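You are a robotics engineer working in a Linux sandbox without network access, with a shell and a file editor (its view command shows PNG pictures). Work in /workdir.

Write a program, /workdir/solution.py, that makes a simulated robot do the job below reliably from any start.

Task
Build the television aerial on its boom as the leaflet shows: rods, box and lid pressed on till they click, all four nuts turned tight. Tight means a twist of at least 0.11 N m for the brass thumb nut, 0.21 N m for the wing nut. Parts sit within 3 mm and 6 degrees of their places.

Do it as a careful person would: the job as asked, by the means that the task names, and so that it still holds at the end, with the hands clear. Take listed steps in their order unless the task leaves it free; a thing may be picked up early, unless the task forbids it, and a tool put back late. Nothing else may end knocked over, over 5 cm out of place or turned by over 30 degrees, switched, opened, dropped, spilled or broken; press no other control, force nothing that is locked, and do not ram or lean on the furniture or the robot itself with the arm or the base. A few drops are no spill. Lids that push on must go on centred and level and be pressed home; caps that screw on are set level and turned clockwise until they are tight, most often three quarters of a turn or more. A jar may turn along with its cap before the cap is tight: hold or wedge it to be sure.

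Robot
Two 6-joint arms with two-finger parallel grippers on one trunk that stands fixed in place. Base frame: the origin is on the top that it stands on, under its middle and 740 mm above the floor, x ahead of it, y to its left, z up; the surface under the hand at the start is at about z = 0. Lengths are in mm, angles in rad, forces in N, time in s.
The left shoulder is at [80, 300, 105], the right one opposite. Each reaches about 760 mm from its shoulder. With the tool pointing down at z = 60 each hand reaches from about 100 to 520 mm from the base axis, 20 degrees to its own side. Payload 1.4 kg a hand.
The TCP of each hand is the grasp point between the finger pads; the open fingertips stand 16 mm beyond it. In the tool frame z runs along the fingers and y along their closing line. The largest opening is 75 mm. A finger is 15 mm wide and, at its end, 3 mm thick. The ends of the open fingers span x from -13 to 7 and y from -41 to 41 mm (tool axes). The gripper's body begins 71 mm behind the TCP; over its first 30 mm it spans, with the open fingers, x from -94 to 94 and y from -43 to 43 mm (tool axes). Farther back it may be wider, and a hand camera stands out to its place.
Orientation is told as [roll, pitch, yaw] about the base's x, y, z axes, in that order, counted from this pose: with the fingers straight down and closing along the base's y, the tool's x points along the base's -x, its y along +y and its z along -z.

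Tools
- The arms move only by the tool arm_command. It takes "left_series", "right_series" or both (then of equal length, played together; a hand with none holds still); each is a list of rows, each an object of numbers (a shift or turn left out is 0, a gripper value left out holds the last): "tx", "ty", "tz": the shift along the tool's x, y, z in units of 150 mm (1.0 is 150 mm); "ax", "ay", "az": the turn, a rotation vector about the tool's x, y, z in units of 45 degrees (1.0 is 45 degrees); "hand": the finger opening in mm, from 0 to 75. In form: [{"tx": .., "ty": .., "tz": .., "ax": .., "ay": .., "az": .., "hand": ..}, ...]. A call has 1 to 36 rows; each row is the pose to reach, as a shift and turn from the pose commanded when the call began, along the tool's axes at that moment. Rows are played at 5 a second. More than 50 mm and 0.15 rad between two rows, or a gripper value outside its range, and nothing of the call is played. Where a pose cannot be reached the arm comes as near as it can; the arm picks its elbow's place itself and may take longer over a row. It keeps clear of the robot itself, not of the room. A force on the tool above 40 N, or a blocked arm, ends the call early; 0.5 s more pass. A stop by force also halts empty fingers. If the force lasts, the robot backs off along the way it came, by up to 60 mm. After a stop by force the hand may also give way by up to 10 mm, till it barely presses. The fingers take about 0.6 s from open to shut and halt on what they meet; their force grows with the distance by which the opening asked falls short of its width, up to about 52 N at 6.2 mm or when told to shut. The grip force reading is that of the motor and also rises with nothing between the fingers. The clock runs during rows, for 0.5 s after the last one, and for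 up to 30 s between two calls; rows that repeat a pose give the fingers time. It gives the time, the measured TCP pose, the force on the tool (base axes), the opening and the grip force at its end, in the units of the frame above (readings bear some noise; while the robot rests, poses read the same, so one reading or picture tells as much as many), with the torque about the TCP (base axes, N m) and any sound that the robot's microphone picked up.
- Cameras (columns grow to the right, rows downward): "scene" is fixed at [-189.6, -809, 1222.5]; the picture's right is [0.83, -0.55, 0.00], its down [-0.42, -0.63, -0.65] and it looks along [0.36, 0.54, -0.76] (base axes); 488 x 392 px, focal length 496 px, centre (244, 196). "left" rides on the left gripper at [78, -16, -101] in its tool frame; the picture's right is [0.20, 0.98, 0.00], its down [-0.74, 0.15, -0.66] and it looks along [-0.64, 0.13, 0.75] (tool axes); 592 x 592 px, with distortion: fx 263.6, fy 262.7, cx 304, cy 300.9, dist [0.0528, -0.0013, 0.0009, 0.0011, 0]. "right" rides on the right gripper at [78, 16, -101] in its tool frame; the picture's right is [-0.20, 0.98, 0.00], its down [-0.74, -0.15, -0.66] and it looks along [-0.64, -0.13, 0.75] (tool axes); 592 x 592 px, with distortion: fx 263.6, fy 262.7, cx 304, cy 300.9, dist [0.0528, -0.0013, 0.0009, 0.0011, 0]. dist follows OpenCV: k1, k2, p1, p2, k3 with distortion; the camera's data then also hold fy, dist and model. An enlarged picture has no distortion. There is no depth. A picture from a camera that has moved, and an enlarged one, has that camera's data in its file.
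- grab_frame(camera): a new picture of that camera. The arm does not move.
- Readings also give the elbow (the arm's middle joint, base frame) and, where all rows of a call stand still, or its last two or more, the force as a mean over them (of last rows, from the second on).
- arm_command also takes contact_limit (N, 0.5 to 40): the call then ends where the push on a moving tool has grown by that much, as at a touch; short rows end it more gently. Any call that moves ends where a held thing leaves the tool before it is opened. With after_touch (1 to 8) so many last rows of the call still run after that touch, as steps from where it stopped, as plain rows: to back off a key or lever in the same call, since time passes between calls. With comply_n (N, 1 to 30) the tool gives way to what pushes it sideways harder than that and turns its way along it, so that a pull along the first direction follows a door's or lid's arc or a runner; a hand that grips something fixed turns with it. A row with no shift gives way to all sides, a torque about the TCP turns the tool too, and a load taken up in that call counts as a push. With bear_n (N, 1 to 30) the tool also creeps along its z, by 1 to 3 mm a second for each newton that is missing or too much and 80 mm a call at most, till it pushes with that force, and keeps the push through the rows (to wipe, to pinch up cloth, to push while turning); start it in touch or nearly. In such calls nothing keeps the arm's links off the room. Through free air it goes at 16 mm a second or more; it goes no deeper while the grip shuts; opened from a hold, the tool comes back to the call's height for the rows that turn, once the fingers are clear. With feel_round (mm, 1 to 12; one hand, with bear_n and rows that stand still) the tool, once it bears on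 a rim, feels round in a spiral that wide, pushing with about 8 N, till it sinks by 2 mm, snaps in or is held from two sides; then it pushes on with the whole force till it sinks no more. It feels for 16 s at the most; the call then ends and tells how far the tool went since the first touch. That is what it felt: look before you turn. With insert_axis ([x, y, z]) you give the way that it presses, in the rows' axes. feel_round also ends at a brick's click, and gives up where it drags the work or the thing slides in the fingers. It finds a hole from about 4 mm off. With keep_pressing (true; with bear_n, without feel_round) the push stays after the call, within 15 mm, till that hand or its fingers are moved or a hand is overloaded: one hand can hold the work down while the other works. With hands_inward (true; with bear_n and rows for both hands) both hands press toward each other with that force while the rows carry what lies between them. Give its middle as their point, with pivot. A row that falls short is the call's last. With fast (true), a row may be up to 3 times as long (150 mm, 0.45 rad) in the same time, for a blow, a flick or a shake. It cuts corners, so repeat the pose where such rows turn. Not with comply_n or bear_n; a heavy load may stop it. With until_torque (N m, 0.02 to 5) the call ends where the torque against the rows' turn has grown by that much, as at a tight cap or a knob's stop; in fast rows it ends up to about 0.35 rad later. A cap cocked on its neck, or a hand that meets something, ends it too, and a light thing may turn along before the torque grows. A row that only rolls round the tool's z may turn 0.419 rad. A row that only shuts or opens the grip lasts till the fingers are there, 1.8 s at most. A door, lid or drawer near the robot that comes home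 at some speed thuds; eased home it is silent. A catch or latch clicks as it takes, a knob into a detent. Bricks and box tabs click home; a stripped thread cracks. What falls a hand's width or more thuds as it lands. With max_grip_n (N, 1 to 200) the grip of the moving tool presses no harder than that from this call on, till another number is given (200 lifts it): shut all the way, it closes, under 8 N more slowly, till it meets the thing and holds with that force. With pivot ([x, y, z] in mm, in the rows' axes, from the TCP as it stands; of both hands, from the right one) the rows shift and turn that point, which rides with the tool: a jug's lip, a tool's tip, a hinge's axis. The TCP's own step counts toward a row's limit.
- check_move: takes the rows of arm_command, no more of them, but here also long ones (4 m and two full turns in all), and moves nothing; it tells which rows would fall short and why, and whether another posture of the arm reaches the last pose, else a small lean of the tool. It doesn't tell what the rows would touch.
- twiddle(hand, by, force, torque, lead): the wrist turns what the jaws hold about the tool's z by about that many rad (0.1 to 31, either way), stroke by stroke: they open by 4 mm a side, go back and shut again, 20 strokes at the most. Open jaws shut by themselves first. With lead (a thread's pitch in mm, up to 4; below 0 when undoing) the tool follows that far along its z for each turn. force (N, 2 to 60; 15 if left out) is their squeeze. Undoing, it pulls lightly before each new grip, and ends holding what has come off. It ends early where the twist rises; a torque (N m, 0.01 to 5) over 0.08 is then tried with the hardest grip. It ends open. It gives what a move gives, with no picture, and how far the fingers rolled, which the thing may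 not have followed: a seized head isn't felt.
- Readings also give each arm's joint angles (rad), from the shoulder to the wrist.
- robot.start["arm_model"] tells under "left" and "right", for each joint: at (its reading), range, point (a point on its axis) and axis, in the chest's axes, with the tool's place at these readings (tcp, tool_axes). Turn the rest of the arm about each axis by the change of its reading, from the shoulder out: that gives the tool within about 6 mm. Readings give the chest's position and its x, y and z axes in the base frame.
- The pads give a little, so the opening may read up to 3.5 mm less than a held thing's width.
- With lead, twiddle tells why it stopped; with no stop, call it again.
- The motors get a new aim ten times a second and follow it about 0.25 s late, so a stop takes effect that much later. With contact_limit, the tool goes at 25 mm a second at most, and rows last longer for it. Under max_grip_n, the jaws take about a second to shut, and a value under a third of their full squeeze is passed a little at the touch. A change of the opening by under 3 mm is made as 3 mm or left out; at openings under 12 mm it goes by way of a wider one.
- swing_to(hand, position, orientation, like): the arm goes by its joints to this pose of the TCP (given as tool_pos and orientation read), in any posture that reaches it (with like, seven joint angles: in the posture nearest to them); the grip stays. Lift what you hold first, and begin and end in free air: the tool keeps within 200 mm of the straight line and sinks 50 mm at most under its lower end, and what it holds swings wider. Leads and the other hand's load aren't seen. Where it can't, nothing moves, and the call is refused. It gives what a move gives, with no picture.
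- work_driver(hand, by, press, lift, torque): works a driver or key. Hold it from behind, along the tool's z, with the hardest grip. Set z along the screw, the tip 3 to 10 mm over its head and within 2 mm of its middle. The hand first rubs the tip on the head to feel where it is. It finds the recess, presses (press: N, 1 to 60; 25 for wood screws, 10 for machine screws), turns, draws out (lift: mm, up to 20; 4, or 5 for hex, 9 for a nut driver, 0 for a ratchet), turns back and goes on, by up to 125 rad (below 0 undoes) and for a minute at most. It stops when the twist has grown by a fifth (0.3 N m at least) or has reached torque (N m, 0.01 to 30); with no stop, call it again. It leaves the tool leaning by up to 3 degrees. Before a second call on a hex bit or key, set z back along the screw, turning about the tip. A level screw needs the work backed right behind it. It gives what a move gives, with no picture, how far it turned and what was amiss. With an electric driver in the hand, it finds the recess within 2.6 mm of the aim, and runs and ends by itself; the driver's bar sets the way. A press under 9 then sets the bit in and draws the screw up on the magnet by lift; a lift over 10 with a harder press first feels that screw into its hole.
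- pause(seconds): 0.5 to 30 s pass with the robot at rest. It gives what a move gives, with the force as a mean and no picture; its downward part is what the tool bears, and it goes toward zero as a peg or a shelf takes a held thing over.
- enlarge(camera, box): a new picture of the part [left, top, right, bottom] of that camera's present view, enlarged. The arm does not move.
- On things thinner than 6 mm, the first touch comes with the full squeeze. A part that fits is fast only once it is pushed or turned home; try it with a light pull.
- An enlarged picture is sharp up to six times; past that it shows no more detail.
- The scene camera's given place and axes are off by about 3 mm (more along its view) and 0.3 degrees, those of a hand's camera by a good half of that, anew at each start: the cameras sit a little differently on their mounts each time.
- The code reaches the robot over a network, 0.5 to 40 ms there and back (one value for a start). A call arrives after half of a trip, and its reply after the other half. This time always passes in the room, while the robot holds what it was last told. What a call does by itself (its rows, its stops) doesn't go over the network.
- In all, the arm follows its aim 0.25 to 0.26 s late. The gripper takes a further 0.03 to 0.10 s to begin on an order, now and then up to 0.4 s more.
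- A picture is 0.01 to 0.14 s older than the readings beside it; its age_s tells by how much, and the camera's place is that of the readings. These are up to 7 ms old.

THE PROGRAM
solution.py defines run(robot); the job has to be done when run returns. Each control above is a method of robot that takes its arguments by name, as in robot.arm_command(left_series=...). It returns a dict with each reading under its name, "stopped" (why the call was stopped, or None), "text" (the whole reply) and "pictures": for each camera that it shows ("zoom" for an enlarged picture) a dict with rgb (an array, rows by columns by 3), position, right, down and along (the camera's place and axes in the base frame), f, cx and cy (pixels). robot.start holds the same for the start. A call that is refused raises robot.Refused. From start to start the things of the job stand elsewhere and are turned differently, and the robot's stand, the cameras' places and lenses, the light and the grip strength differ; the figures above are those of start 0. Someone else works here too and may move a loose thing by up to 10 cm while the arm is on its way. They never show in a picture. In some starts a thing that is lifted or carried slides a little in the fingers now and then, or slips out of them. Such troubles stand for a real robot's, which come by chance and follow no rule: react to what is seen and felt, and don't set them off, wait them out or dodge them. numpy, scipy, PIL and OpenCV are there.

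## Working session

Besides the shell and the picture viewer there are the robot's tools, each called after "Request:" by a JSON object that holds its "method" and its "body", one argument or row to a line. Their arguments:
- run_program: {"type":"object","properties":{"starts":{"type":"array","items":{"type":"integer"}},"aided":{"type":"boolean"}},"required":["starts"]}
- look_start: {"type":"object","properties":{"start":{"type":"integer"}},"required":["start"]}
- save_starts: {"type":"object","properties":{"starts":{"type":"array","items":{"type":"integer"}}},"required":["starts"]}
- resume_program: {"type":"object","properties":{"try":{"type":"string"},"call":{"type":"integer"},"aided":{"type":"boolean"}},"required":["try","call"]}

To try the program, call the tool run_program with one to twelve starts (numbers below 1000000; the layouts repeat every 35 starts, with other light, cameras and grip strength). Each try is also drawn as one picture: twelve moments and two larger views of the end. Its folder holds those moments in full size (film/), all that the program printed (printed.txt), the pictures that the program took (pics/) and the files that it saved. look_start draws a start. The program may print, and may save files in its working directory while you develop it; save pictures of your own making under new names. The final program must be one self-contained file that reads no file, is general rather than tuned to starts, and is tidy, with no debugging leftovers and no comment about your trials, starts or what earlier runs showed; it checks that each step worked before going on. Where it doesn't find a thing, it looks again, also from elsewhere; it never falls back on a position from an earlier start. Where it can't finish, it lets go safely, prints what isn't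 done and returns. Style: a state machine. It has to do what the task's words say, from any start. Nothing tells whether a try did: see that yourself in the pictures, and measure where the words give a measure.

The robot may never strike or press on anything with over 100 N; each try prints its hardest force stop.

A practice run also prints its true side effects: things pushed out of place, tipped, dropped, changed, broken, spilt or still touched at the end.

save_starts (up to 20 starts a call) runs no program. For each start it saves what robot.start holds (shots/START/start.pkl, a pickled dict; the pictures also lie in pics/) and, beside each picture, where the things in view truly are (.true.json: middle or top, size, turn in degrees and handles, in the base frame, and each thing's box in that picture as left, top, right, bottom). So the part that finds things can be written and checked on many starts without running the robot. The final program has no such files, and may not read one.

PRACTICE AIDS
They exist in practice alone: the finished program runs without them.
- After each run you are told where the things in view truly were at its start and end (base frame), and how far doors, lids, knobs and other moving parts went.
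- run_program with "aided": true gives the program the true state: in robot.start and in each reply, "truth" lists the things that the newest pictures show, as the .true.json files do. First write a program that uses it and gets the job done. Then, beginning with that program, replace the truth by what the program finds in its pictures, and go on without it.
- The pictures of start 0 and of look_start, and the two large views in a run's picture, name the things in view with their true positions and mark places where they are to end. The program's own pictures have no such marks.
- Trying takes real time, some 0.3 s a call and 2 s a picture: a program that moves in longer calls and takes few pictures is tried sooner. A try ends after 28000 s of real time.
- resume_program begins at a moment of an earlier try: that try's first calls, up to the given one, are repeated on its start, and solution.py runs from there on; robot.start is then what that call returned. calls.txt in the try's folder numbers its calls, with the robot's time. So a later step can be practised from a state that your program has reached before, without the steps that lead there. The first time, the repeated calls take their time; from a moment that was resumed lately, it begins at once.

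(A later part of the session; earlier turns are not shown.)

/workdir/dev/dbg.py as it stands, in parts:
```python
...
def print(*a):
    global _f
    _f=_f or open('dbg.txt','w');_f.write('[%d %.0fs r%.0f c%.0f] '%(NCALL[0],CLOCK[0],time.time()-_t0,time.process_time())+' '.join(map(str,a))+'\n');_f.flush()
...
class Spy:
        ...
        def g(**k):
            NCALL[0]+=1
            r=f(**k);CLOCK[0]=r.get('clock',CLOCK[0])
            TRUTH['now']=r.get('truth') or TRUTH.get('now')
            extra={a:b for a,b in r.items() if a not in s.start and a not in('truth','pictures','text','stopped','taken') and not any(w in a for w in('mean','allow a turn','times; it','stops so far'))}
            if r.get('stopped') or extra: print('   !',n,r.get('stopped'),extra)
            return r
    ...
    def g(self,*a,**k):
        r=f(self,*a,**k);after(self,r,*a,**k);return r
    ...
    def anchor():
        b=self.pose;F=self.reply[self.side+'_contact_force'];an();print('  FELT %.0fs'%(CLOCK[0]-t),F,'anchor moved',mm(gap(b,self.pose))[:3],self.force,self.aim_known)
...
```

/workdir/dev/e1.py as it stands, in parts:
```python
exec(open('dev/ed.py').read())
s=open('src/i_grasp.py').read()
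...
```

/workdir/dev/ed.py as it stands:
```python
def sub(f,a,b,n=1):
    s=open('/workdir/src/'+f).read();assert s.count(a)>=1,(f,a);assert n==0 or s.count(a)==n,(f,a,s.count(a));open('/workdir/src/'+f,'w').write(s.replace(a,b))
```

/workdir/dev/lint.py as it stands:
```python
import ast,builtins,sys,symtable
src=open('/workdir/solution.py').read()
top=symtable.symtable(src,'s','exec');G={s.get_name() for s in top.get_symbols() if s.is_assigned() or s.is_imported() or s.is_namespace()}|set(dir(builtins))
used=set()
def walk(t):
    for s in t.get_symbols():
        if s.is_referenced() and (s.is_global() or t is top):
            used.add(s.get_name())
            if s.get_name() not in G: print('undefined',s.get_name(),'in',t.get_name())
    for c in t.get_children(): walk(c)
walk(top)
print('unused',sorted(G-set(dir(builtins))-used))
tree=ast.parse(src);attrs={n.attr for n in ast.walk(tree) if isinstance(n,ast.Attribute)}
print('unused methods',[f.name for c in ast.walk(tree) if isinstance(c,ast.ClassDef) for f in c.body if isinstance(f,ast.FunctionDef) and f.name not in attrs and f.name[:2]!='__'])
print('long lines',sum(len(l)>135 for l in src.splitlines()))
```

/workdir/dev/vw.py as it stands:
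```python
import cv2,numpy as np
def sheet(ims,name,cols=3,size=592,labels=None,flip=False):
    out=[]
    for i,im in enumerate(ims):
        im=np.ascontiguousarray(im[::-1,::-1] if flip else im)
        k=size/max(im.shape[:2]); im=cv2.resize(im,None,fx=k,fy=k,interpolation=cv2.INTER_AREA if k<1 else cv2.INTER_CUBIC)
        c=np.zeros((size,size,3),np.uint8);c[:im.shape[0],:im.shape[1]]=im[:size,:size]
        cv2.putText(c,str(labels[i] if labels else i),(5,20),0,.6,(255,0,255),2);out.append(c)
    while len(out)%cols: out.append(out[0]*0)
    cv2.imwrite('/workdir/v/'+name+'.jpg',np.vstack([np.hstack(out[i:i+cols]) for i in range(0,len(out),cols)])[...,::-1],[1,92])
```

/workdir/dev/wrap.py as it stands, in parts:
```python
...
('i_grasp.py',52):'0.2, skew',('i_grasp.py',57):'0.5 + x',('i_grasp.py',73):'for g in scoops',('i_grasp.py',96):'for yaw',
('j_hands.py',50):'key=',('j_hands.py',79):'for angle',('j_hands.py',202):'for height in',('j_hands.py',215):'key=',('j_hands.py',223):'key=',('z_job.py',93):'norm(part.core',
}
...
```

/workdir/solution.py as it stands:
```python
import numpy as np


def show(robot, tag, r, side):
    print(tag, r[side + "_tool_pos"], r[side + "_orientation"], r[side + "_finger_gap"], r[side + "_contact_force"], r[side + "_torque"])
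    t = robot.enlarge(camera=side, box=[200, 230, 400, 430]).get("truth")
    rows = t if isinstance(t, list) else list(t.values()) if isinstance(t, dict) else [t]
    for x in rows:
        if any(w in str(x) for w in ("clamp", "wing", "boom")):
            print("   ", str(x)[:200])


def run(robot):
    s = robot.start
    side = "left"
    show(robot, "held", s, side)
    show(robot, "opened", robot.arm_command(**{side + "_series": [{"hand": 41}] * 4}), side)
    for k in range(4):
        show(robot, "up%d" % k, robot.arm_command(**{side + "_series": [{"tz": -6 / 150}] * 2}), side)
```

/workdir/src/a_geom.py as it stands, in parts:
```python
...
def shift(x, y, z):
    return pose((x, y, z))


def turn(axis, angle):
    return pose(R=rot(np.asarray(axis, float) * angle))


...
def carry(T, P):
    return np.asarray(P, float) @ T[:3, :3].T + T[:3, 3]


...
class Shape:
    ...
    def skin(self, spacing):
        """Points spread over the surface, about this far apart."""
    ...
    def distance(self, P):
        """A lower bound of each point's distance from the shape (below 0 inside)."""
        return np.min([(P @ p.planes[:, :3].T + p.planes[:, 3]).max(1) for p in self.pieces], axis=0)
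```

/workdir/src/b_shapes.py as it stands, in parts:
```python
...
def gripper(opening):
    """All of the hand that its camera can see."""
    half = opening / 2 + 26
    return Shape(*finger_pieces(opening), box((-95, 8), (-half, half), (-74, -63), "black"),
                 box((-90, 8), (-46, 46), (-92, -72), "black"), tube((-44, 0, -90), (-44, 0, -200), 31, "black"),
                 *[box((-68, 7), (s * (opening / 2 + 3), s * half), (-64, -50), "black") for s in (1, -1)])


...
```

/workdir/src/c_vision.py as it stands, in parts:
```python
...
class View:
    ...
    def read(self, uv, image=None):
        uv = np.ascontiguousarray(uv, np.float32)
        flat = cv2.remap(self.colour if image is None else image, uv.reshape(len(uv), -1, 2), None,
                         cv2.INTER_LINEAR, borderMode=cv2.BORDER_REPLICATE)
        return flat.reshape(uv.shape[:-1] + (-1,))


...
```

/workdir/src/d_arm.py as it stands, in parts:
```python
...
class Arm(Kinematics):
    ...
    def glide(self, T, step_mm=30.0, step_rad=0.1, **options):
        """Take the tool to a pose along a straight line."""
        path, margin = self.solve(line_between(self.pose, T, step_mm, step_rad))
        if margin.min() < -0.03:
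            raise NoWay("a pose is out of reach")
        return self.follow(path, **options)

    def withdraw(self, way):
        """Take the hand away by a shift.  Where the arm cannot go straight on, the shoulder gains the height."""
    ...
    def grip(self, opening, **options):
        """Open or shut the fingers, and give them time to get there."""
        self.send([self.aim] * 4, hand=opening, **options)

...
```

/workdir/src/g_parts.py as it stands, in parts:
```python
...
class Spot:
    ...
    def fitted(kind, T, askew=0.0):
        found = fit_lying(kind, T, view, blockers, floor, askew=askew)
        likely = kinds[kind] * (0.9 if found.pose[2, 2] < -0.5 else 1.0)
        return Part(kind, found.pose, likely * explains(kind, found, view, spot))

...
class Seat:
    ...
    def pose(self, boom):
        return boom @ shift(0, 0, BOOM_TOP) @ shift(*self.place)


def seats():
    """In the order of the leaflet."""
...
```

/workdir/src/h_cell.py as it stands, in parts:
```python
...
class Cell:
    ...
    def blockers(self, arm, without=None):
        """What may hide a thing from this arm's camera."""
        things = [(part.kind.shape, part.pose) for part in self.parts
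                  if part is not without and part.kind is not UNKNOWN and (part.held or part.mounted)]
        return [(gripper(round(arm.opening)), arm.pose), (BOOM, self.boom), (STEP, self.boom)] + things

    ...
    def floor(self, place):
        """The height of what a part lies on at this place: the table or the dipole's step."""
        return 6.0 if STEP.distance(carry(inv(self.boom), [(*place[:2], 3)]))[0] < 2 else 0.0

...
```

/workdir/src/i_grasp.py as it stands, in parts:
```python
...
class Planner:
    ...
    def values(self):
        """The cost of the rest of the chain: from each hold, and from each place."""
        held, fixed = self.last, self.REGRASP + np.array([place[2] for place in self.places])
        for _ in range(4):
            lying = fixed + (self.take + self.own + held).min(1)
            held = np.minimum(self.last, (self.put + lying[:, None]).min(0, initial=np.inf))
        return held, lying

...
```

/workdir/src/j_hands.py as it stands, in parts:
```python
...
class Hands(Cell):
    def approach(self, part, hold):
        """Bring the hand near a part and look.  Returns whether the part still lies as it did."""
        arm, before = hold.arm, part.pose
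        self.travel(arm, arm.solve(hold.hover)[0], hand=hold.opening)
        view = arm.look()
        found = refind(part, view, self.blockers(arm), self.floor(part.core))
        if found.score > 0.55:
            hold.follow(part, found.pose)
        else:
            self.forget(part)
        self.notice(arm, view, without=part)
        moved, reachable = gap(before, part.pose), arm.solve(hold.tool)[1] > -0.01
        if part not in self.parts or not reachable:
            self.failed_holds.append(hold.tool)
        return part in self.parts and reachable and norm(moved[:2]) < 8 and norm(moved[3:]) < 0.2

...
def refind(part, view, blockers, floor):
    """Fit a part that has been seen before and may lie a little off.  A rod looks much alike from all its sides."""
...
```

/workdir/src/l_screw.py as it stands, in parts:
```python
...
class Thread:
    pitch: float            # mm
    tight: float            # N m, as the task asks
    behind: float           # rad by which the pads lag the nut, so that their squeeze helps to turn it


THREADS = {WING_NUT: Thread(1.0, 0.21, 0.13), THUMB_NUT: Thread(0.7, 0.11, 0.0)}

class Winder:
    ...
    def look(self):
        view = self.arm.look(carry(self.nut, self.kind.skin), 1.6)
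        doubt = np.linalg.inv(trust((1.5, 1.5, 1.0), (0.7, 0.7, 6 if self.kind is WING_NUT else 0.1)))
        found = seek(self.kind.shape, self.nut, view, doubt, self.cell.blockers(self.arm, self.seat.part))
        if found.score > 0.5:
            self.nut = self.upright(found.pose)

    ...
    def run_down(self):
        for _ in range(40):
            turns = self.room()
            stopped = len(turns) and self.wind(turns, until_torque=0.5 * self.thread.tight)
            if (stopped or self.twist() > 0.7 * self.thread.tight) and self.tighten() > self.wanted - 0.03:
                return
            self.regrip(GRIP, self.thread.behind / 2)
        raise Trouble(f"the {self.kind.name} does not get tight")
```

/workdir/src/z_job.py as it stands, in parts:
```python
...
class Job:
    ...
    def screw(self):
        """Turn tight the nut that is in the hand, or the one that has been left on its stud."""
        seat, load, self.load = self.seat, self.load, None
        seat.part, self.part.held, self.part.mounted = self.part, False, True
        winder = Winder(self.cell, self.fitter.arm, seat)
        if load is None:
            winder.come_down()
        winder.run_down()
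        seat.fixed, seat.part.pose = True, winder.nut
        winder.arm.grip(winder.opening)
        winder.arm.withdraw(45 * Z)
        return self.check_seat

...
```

```bash
cd /workdir; export OMP_NUM_THREADS=1 OPENBLAS_NUM_THREADS=1; cat > dev/t109.py <<'E'
exec(open('/workdir/dev/env.py').read())
S=seats();B=np.eye(4)
for i in (2,3,7,8):
    s=S[i];g=next(g for g in GRASPS[s.kind] if g.mounts)
    for op in (g.width+11,g.width+16,g.width+20,g.width+22):
        pts=gripper(op).skin(1.5);pts=pts[pts[:,2]>-30];worst=(99,)
        for yaw in range(0,360,10):
            P=carry(s.pose(B)@turn(Z,yaw*DEG)@g.pose,pts)
            for o in S[:9]:
                if o is s: continue
                for y2 in ((0,45,90,135) if o.kind is WING_NUT else (0,)):
                    d=o.kind.shape.distance(carry(inv(o.pose(B)@turn(Z,y2*DEG)),P)).min()
                    if d<worst[0]: worst=(round(d,1),o.kind.name,yaw)
        print(s.kind.name,op,worst)
print(STUDS,TERMINALS)
E
python dev/t109.py; grep -n "MOVES\|SETBACKS" src/*.py
```

```text
wing nut 41 (np.float64(1.3), 'strap', 240)
wing nut 46 (np.float64(2.2), 'strap', 130)
wing nut 50 (np.float64(2.2), 'strap', 60)
wing nut 52 (np.float64(2.2), 'strap', 60)
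wing nut 41 (np.float64(1.3), 'strap', 300)
wing nut 46 (np.float64(2.2), 'strap', 130)
wing nut 50 (np.float64(2.2), 'strap', 60)
wing nut 52 (np.float64(2.2), 'strap', 60)
thumb nut 25 (np.float64(0.8), 'board', 160)
thumb nut 30 (np.float64(-0.2), 'board', 20)
thumb nut 34 (np.float64(-0.3), 'board', 0)
thumb nut 36 (np.float64(-0.3), 'board', 0)
thumb nut 25 (np.float64(0.8), 'board', 340)
thumb nut 30 (np.float64(-0.2), 'board', 200)
thumb nut 34 (np.float64(-0.3), 'board', 0)
thumb nut 36 (np.float64(-0.3), 'board', 0)
(262.0, 210.0) (22.0, -22.0)
src/z_job.py:7:    SETBACKS, MOVES, SEARCHES = 10, 24, 9    # allowed for one seat
src/z_job.py:29:            return self.report if self.setbacks > self.SETBACKS + 6 else self.finish
src/z_job.py:30:        if self.setbacks > self.SETBACKS:
src/z_job.py:104:        if not waiting or self.moves > self.MOVES:
src/z_job.py:114:        in_the_way = cell.lying_at(self.seat) if self.moves < self.MOVES / 2 else []
src/z_job.py:165:                if self.moves > self.MOVES / 4:
src/z_job.py:273:        return self.put_down if self.setbacks < self.SETBACKS - 2 else self.put_back
```

```bash
cd /workdir; export OMP_NUM_THREADS=1 OPENBLAS_NUM_THREADS=1; cat > dev/e_fix.py <<'E'
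exec(open('dev/ed.py').read())
sub('z_job.py','SETBACKS, MOVES, SEARCHES = 10, 24, 9 ','SETBACKS, MOVES, SEARCHES = 14, 48, 9 ')
sub('z_job.py','self.moves < self.MOVES / 2 else','self.moves < self.MOVES / 4 else')
sub('z_job.py','if self.moves > self.MOVES / 4:','if self.moves > self.MOVES / 8:')
sub('z_job.py','''        winder.arm.grip(winder.opening)
        winder.arm.withdraw(45 * Z)
''','''        winder.leave()
''')
sub('l_screw.py','''so that their squeeze helps to turn it
''','''so that their squeeze helps to turn it
    parting: int            # mm, the opening with which the fingers leave the nut
''')
sub('l_screw.py','Thread(1.0, 0.21, 0.13), THUMB_NUT: Thread(0.7, 0.11, 0.0)','Thread(1.0, 0.21, 0.13, 50), THUMB_NUT: Thread(0.7, 0.11, 0.0, 25)')
sub('l_screw.py','''does not get tight")
''','''does not get tight")

    def leave(self):
        """The hand springs aside as it lets go.  Centre it again before it rises, lest a finger lift the boom."""
        self.arm.grip(self.thread.parting)
        self.arm.anchor()
        self.arm.glide(shift(0, 0, 1) @ self.nut @ self.G)
        self.arm.withdraw(45 * Z)
''')
sub('j_hands.py','''        found = refind(part, view, self.blockers(arm), self.floor(part.core))
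        if found.score > 0.55:
''','''        found = refind(part, view, self.blockers(arm), self.floor(part.core))
        if found.score < 0.62:                # the edges of a dull part are weak in the hand's shadow
            enlarged = arm.look(carry(part.pose, part.kind.skin), 1.8)
            found = max(found, refind(part, enlarged, self.blockers(arm), self.floor(part.core)),
                        key=lambda fitted: fitted.score)
        if found.score > 0.55:
''')
E
python dev/e_fix.py; diff -r src_bak11 src; cat dev/dbg.py | head -120; cat dev/build.py
```

```text
diff -r src_bak11/j_hands.py src/j_hands.py
97a98,101
>         if found.score < 0.62:                # the edges of a dull part are weak in the hand's shadow
>             enlarged = arm.look(carry(part.pose, part.kind.skin), 1.8)
>             found = max(found, refind(part, enlarged, self.blockers(arm), self.floor(part.core)),
>                         key=lambda fitted: fitted.score)
diff -r src_bak11/l_screw.py src/l_screw.py
9a10
>     parting: int            # mm, the opening with which the fingers leave the nut
12c13
< THREADS = {WING_NUT: Thread(1.0, 0.21, 0.13), THUMB_NUT: Thread(0.7, 0.11, 0.0)}
---
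> THREADS = {WING_NUT: Thread(1.0, 0.21, 0.13, 50), THUMB_NUT: Thread(0.7, 0.11, 0.0, 25)}
115a117,123
> 
>     def leave(self):
>         """The hand springs aside as it lets go.  Centre it again before it rises, lest a finger lift the boom."""
>         self.arm.grip(self.thread.parting)
>         self.arm.anchor()
>         self.arm.glide(shift(0, 0, 1) @ self.nut @ self.G)
>         self.arm.withdraw(45 * Z)
diff -r src_bak11/z_job.py src/z_job.py
7c7
<     SETBACKS, MOVES, SEARCHES = 10, 24, 9    # allowed for one seat
---
>     SETBACKS, MOVES, SEARCHES = 14, 48, 9    # allowed for one seat
114c114
<         in_the_way = cell.lying_at(self.seat) if self.moves < self.MOVES / 2 else []
---
>         in_the_way = cell.lying_at(self.seat) if self.moves < self.MOVES / 4 else []
165c165
<                 if self.moves > self.MOVES / 4:
---
>                 if self.moves > self.MOVES / 8:
206,207c206
<         winder.arm.grip(winder.opening)
<         winder.arm.withdraw(45 * Z)
---
>         winder.leave()
# ---- dev harness
import pickle,time,os,sys,traceback
_f=None;_t0=time.time();NCALL=[0];CLOCK=[0];PICN=[0];TRUTH={}
_print=print
def print(*a):
    global _f
    _f=_f or open('dbg.txt','w');_f.write('[%d %.0fs r%.0f c%.0f] '%(NCALL[0],CLOCK[0],time.time()-_t0,time.process_time())+' '.join(map(str,a))+'\n');_f.flush()
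np.set_printoptions(precision=2,suppress=True,linewidth=200)
class Spy:
    def __init__(s,robot): s.r=robot;s.start=robot.start;s.Refused=robot.Refused
    def __getattr__(s,n):
        f=getattr(s.r,n)
        def g(**k):
            NCALL[0]+=1
            r=f(**k);CLOCK[0]=r.get('clock',CLOCK[0])
            TRUTH['now']=r.get('truth') or TRUTH.get('now')
            extra={a:b for a,b in r.items() if a not in s.start and a not in('truth','pictures','text','stopped','taken') and not any(w in a for w in('mean','allow a turn','times; it','stops so far'))}
            if r.get('stopped') or extra: print('   !',n,r.get('stopped'),extra)
            return r
        return g
def mm(d): return np.r_[d[:3],d[3:]/DEG].round(2)
def snap(name,view,items,blockers=()):
    im=view.rgb.copy()
    for j,(shape,T) in enumerate(items):
        line=outline(shape,T,view,blockers,260)
        if len(line.points)<2: continue
        uv,n,sc=trace(line,T,view);w=np.hypot(.25*sc,.7);off,cl=edge_offsets(view,uv,n,w)
        for u,g in zip(uv,cl*(np.abs(off)<1.2*w)): cv2.circle(im,(int(u[0]*16),int(u[1]*16)),20,((0,255,0),(0,255,255))[j%2] if g>.5 else (255,0,0),-1,cv2.LINE_AA,4)
    PICN[0]+=1;cv2.imwrite('d%04d_%03d_%s.jpg'%(NCALL[0],PICN[0],name.replace(' ','_')),im[...,::-1])
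ARMF='mount friction droop slack motors q pose opening force aim aim_known hand errors'.split()
def save(cell,name,**extra):
    d=dict(n=NCALL[0],arms=[{k:getattr(a,k) for k in ARMF} for a in cell.arms],boom=cell.boom,leaflet=cell.leaflet,active=cell.arms.index(cell.active) if cell.active else None,
      parts=[dict(vars(p),kind=p.kind.name) for p in cell.parts],extra=extra,looks=cell.looks,failed=cell.failed_holds)
    pickle.dump(d,open('ck%04d_%s.pkl'%(NCALL[0],name.replace(' ','_')),'wb'))
    if not os.path.exists('start.pkl'): pickle.dump({k:v for k,v in cell.robot.start.items()},open('start.pkl','wb'))
def restore(robot,path,make):
    d=pickle.load(open(path,'rb'));now=robot.start;robot.start=pickle.load(open(os.path.dirname(path)+'/start.pkl','rb'));NCALL[0]=d['n']
    cell=make(robot)
    for a,s in zip(cell.arms,d['arms']):
        a.__dict__.update(s)
        if int(path.split('/')[-2][:3])<=37: a.errors[6:9]-=a.foot_shift-a.errors[6:9]
    cell.looks=d.get('looks',[]);cell.failed_holds=d.get('failed',[]);cell.surveyed=True;cell.boom,cell.leaflet=d['boom'],d['leaflet'];cell.active=None if d['active'] is None else cell.arms[d['active']]
    K={k.name:k for k in KINDS+(UNKNOWN,)};cell.parts=[Part(**dict(p,kind=K[p['kind']])) for p in d['parts']]
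    return cell,d['extra']
def listing(cell):
    for p in sorted(cell.parts,key=lambda p:p.kind.name): print('    ',p.kind.name,p.core.round(1),'tilt %.0f score %.2f'%(math.degrees(math.acos(np.clip(p.pose[2,2],-1,1))),p.score),'M'*p.mounted)
def _wrap(cls,name,after):
    f=getattr(cls,name)
    def g(self,*a,**k):
        r=f(self,*a,**k);after(self,r,*a,**k);return r
    setattr(cls,name,g)
_seek=seek;LAST=[]
def seek(*a,**k):
    r=_seek(*a,**k);LAST.append((a[0],r,a[2],a[4] if len(a)>4 else ()));del LAST[:-4];return r
HELD=[0,0]
def _ex(self,ok,view,starts,*a):
    own=min((inv(t@self.grasp.pose)@self.G for t in self.kind.twins),key=lambda M:norm(rotvec(M[:3,:3])))
    HELD[:]=[round(LAST[-1][1].score,2),mm(gap(np.eye(4),own)).round(1)]
    if len(starts)>1 or not ok: print('  held',self.kind.name,ok,[round(l[1].score,2) for l in LAST[-len(starts):]],'G',HELD[1],'gap',self.arm.opening)
    if len(starts)>1 or not ok: snap('held_'+self.kind.name,view,[(self.kind.shape,self.part.pose)],[self.hand()])
_wrap(Load,'examine',_ex)
def _fg(self,ok,view,*a):
    print('  look',*HELD,'guide',round(LAST[-1][1].score,2),mm(gap(self.seat.pose(self.cell.boom),self.seat.pose(self.boom)))[:3].round(1),'off',mm(self.offset()).round(1),tr(self.cell,self.load.part))
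    l=LAST[-1];snap('guide_'+self.load.kind.name,view,[(l[0],l[1].pose),(self.load.kind.shape,self.load.part.pose)],[self.load.hand()])
_wrap(Fitter,'find_boom',_fg)
_refind=refind
def refind(part,view,blockers,floor):
    r=_refind(part,view,blockers,floor);print('  refind',part.kind.name,round(r.score,2),'moved',mm(gap(part.pose,r.pose)),'vs rest',mm(gap(part.kind.settled(r.pose,floor),r.pose))[2:5]);snap('hover_'+part.kind.name,view,[(part.kind.shape,r.pose)],blockers);return r
def state(arm,*a):
    print(*a,'p',arm.pose[:3,3].round(1),'F',arm.force,'aim-m',((arm.aim-arm.motors)*1e3).round(),'gap',arm.opening)
def true(cell,part):
    c=part.core-[cell.boom[0,3]-330,0,0];ts=[t for t in TRUTH.get('now') or [] if t['name'].split()[-1]==part.kind.name.split()[-1] or part.kind.name in t['name']]
    return {k:v for k,v in min(ts,key=lambda t:norm(np.subtract(t['centre'],c))).items() if k not in('name','box','size')} if ts else None
def tr(cell,part):
    t=true(cell,part);return '' if not t else 'T%s %d %d'%([int(x) for x in t['centre']],t['yaw'],t['tilt'])
_hf=Hold.follow
def _hold_follow(self,part,P):
    print('  hold.follow',mm(gap(part.pose,P)),'floor',carry(P,part.kind.shape.points)[:,2].min().round(1),'score',round(LAST[-1][1].score,2) if LAST else '');_hf(self,part,P)
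Hold.follow=_hold_follow
_st=Arm.settle
def _settle(self,T,*a):
    b=mm(gap(T,self.pose));n=NCALL[0];_st(self,T,*a);print('  settled',b[:3],'->',mm(gap(T,self.pose)),'calls',NCALL[0]-n,'F',self.force)
Arm.settle=_settle
def quiet():
    global snap
    snap=lambda *a,**k:0
def _wind(self,r,turns,**k): print('  wind %.2f'%turns[-1],r,'z %.1f'%self.nut[2,3],'roll %.2f'%self.arm.roll(self.arm.q),'M',self.twist(),'F',self.arm.force)
_wrap(Winder,'wind',_wind)
def _regrip(self,r,*a): print('  regrip',a,round(LAST[-1][1].score,2),mm(gap(self.grasp.pose,self.G)),'z %.1f'%self.nut[2,3],'gap',self.arm.opening,true(self.cell,self.seat.part))
_wrap(Winder,'regrip',_regrip)
_tw=Winder.tighten
def _tighten(self):
    T=[];f=self.twist;self.twist=lambda:(T.append(f()),T[-1])[1]
    r=_tw(self);del self.twist;print('  tighten %.2f'%r,T);return r
Winder.tighten=_tighten
def _press(self,r,T,c): state(self,'  pressed',r,self.clicks)
_wrap(Arm,'press',_press)

def _missed(self,r,across,axes=(1,1)): print('  MISS',np.round(across,1),axes)
_wrap(Search,'missed',_missed)
def _fas(self,r,arm,seat,T):
    print('  at_seat',None if r is None else mm(gap(np.eye(4),r)).round(1),[round(l[1].score,2) for l in LAST]);l=LAST[-1];snap('seat_'+seat.kind.name,l[2],[(seat.kind.shape,l[1].pose)],l[3])
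_wrap(Hands,'find_at_seat',_fas)
def _fh(self,r): print('  chain',self.kind.name,self.part.core.round(),'tilt %d'%math.degrees(math.acos(np.clip(self.part.pose[2,2],-1,1))),'cost %.2f'%r[0],*((r[1].arm.side,'w',r[1].grasp.width,'z',r[1].tool[:3,2].round(2),'M'*r[1].grasp.mounts) if r[1] else ()))
_wrap(Planner,'first_hold',_fh)
def _pf(self,h,gain): print('  pull',self.beneath,h and (h.arm.side,h.tool[:3,3].round(),h.tool[:3,2].round(2),'way',h.way.round(),round(h.cost,2)))
_wrap(Pusher,'find',_pf)
def _de(self,P,*a): print('  dest',None if P is None else (P[:3,3].round().tolist(),round(math.degrees(math.acos(np.clip(P[2,2],-1,1))))))
_wrap(Planner,'destination',_de)
_no=Cell.notice
def _notice(self,arm,view,without=None):
    before=list(self.parts);_no(self,arm,view,without)
    new=[p for p in self.parts if p not in before];gone=[p for p in before if p not in self.parts]
    if new or gone:
        if self.surveyed: print('  notice',*['+%s%s %.2f'%(p.kind.name,p.core.round().astype(int),p.score) for p in new],*['-%s%s'%(p.kind.name,p.core.round().astype(int)) for p in gone])
        snap('notice',view,[(p.kind.shape,p.pose) for p in new+gone])
Cell.notice=_notice
def _state(name):
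    f=getattr(Job,name)
    def g(self):
import glob,sys
main=sys.argv[1] if len(sys.argv)>1 else None
parts=[open(f).read() for f in sorted(glob.glob('/workdir/src/[a-z]_*.py')) if not(main and '/z_' in f and 'NOZ' in open(main).read())]
if main:
    parts.append(open('/workdir/dev/dbg.py').read())
    parts.append('CK=%r\n'%(glob.glob('/workdir/runs/'+sys.argv[2]+'*')[0] if len(sys.argv)>2 else None))
    if len(sys.argv)>2: print(parts[-1])
    parts.append(open(main).read())
src=''.join(parts).rstrip()+'\n';compile(src,'solution.py','exec')
open('/workdir/solution.py','w').write(src)
```

```bash
cd /workdir; export OMP_NUM_THREADS=1 OPENBLAS_NUM_THREADS=1; python dev/build.py; python dev/lint.py; cp -r src src_bak12; cp solution.py src_bak12/solution_064.py.txt; md5sum solution.py; python -c "
import runpy; m=runpy.run_path('solution.py'); print(m['THREADS'].values(), m['Job'].MOVES)"
```

```text
unused ['run']
unused methods []
long lines 0
10b0290bdd602f5164287500514a5630  solution.py
dict_values([Thread(pitch=1.0, tight=0.21, behind=0.13, parting=50), Thread(pitch=0.7, tight=0.11, behind=0.0, parting=25)]) 48
```

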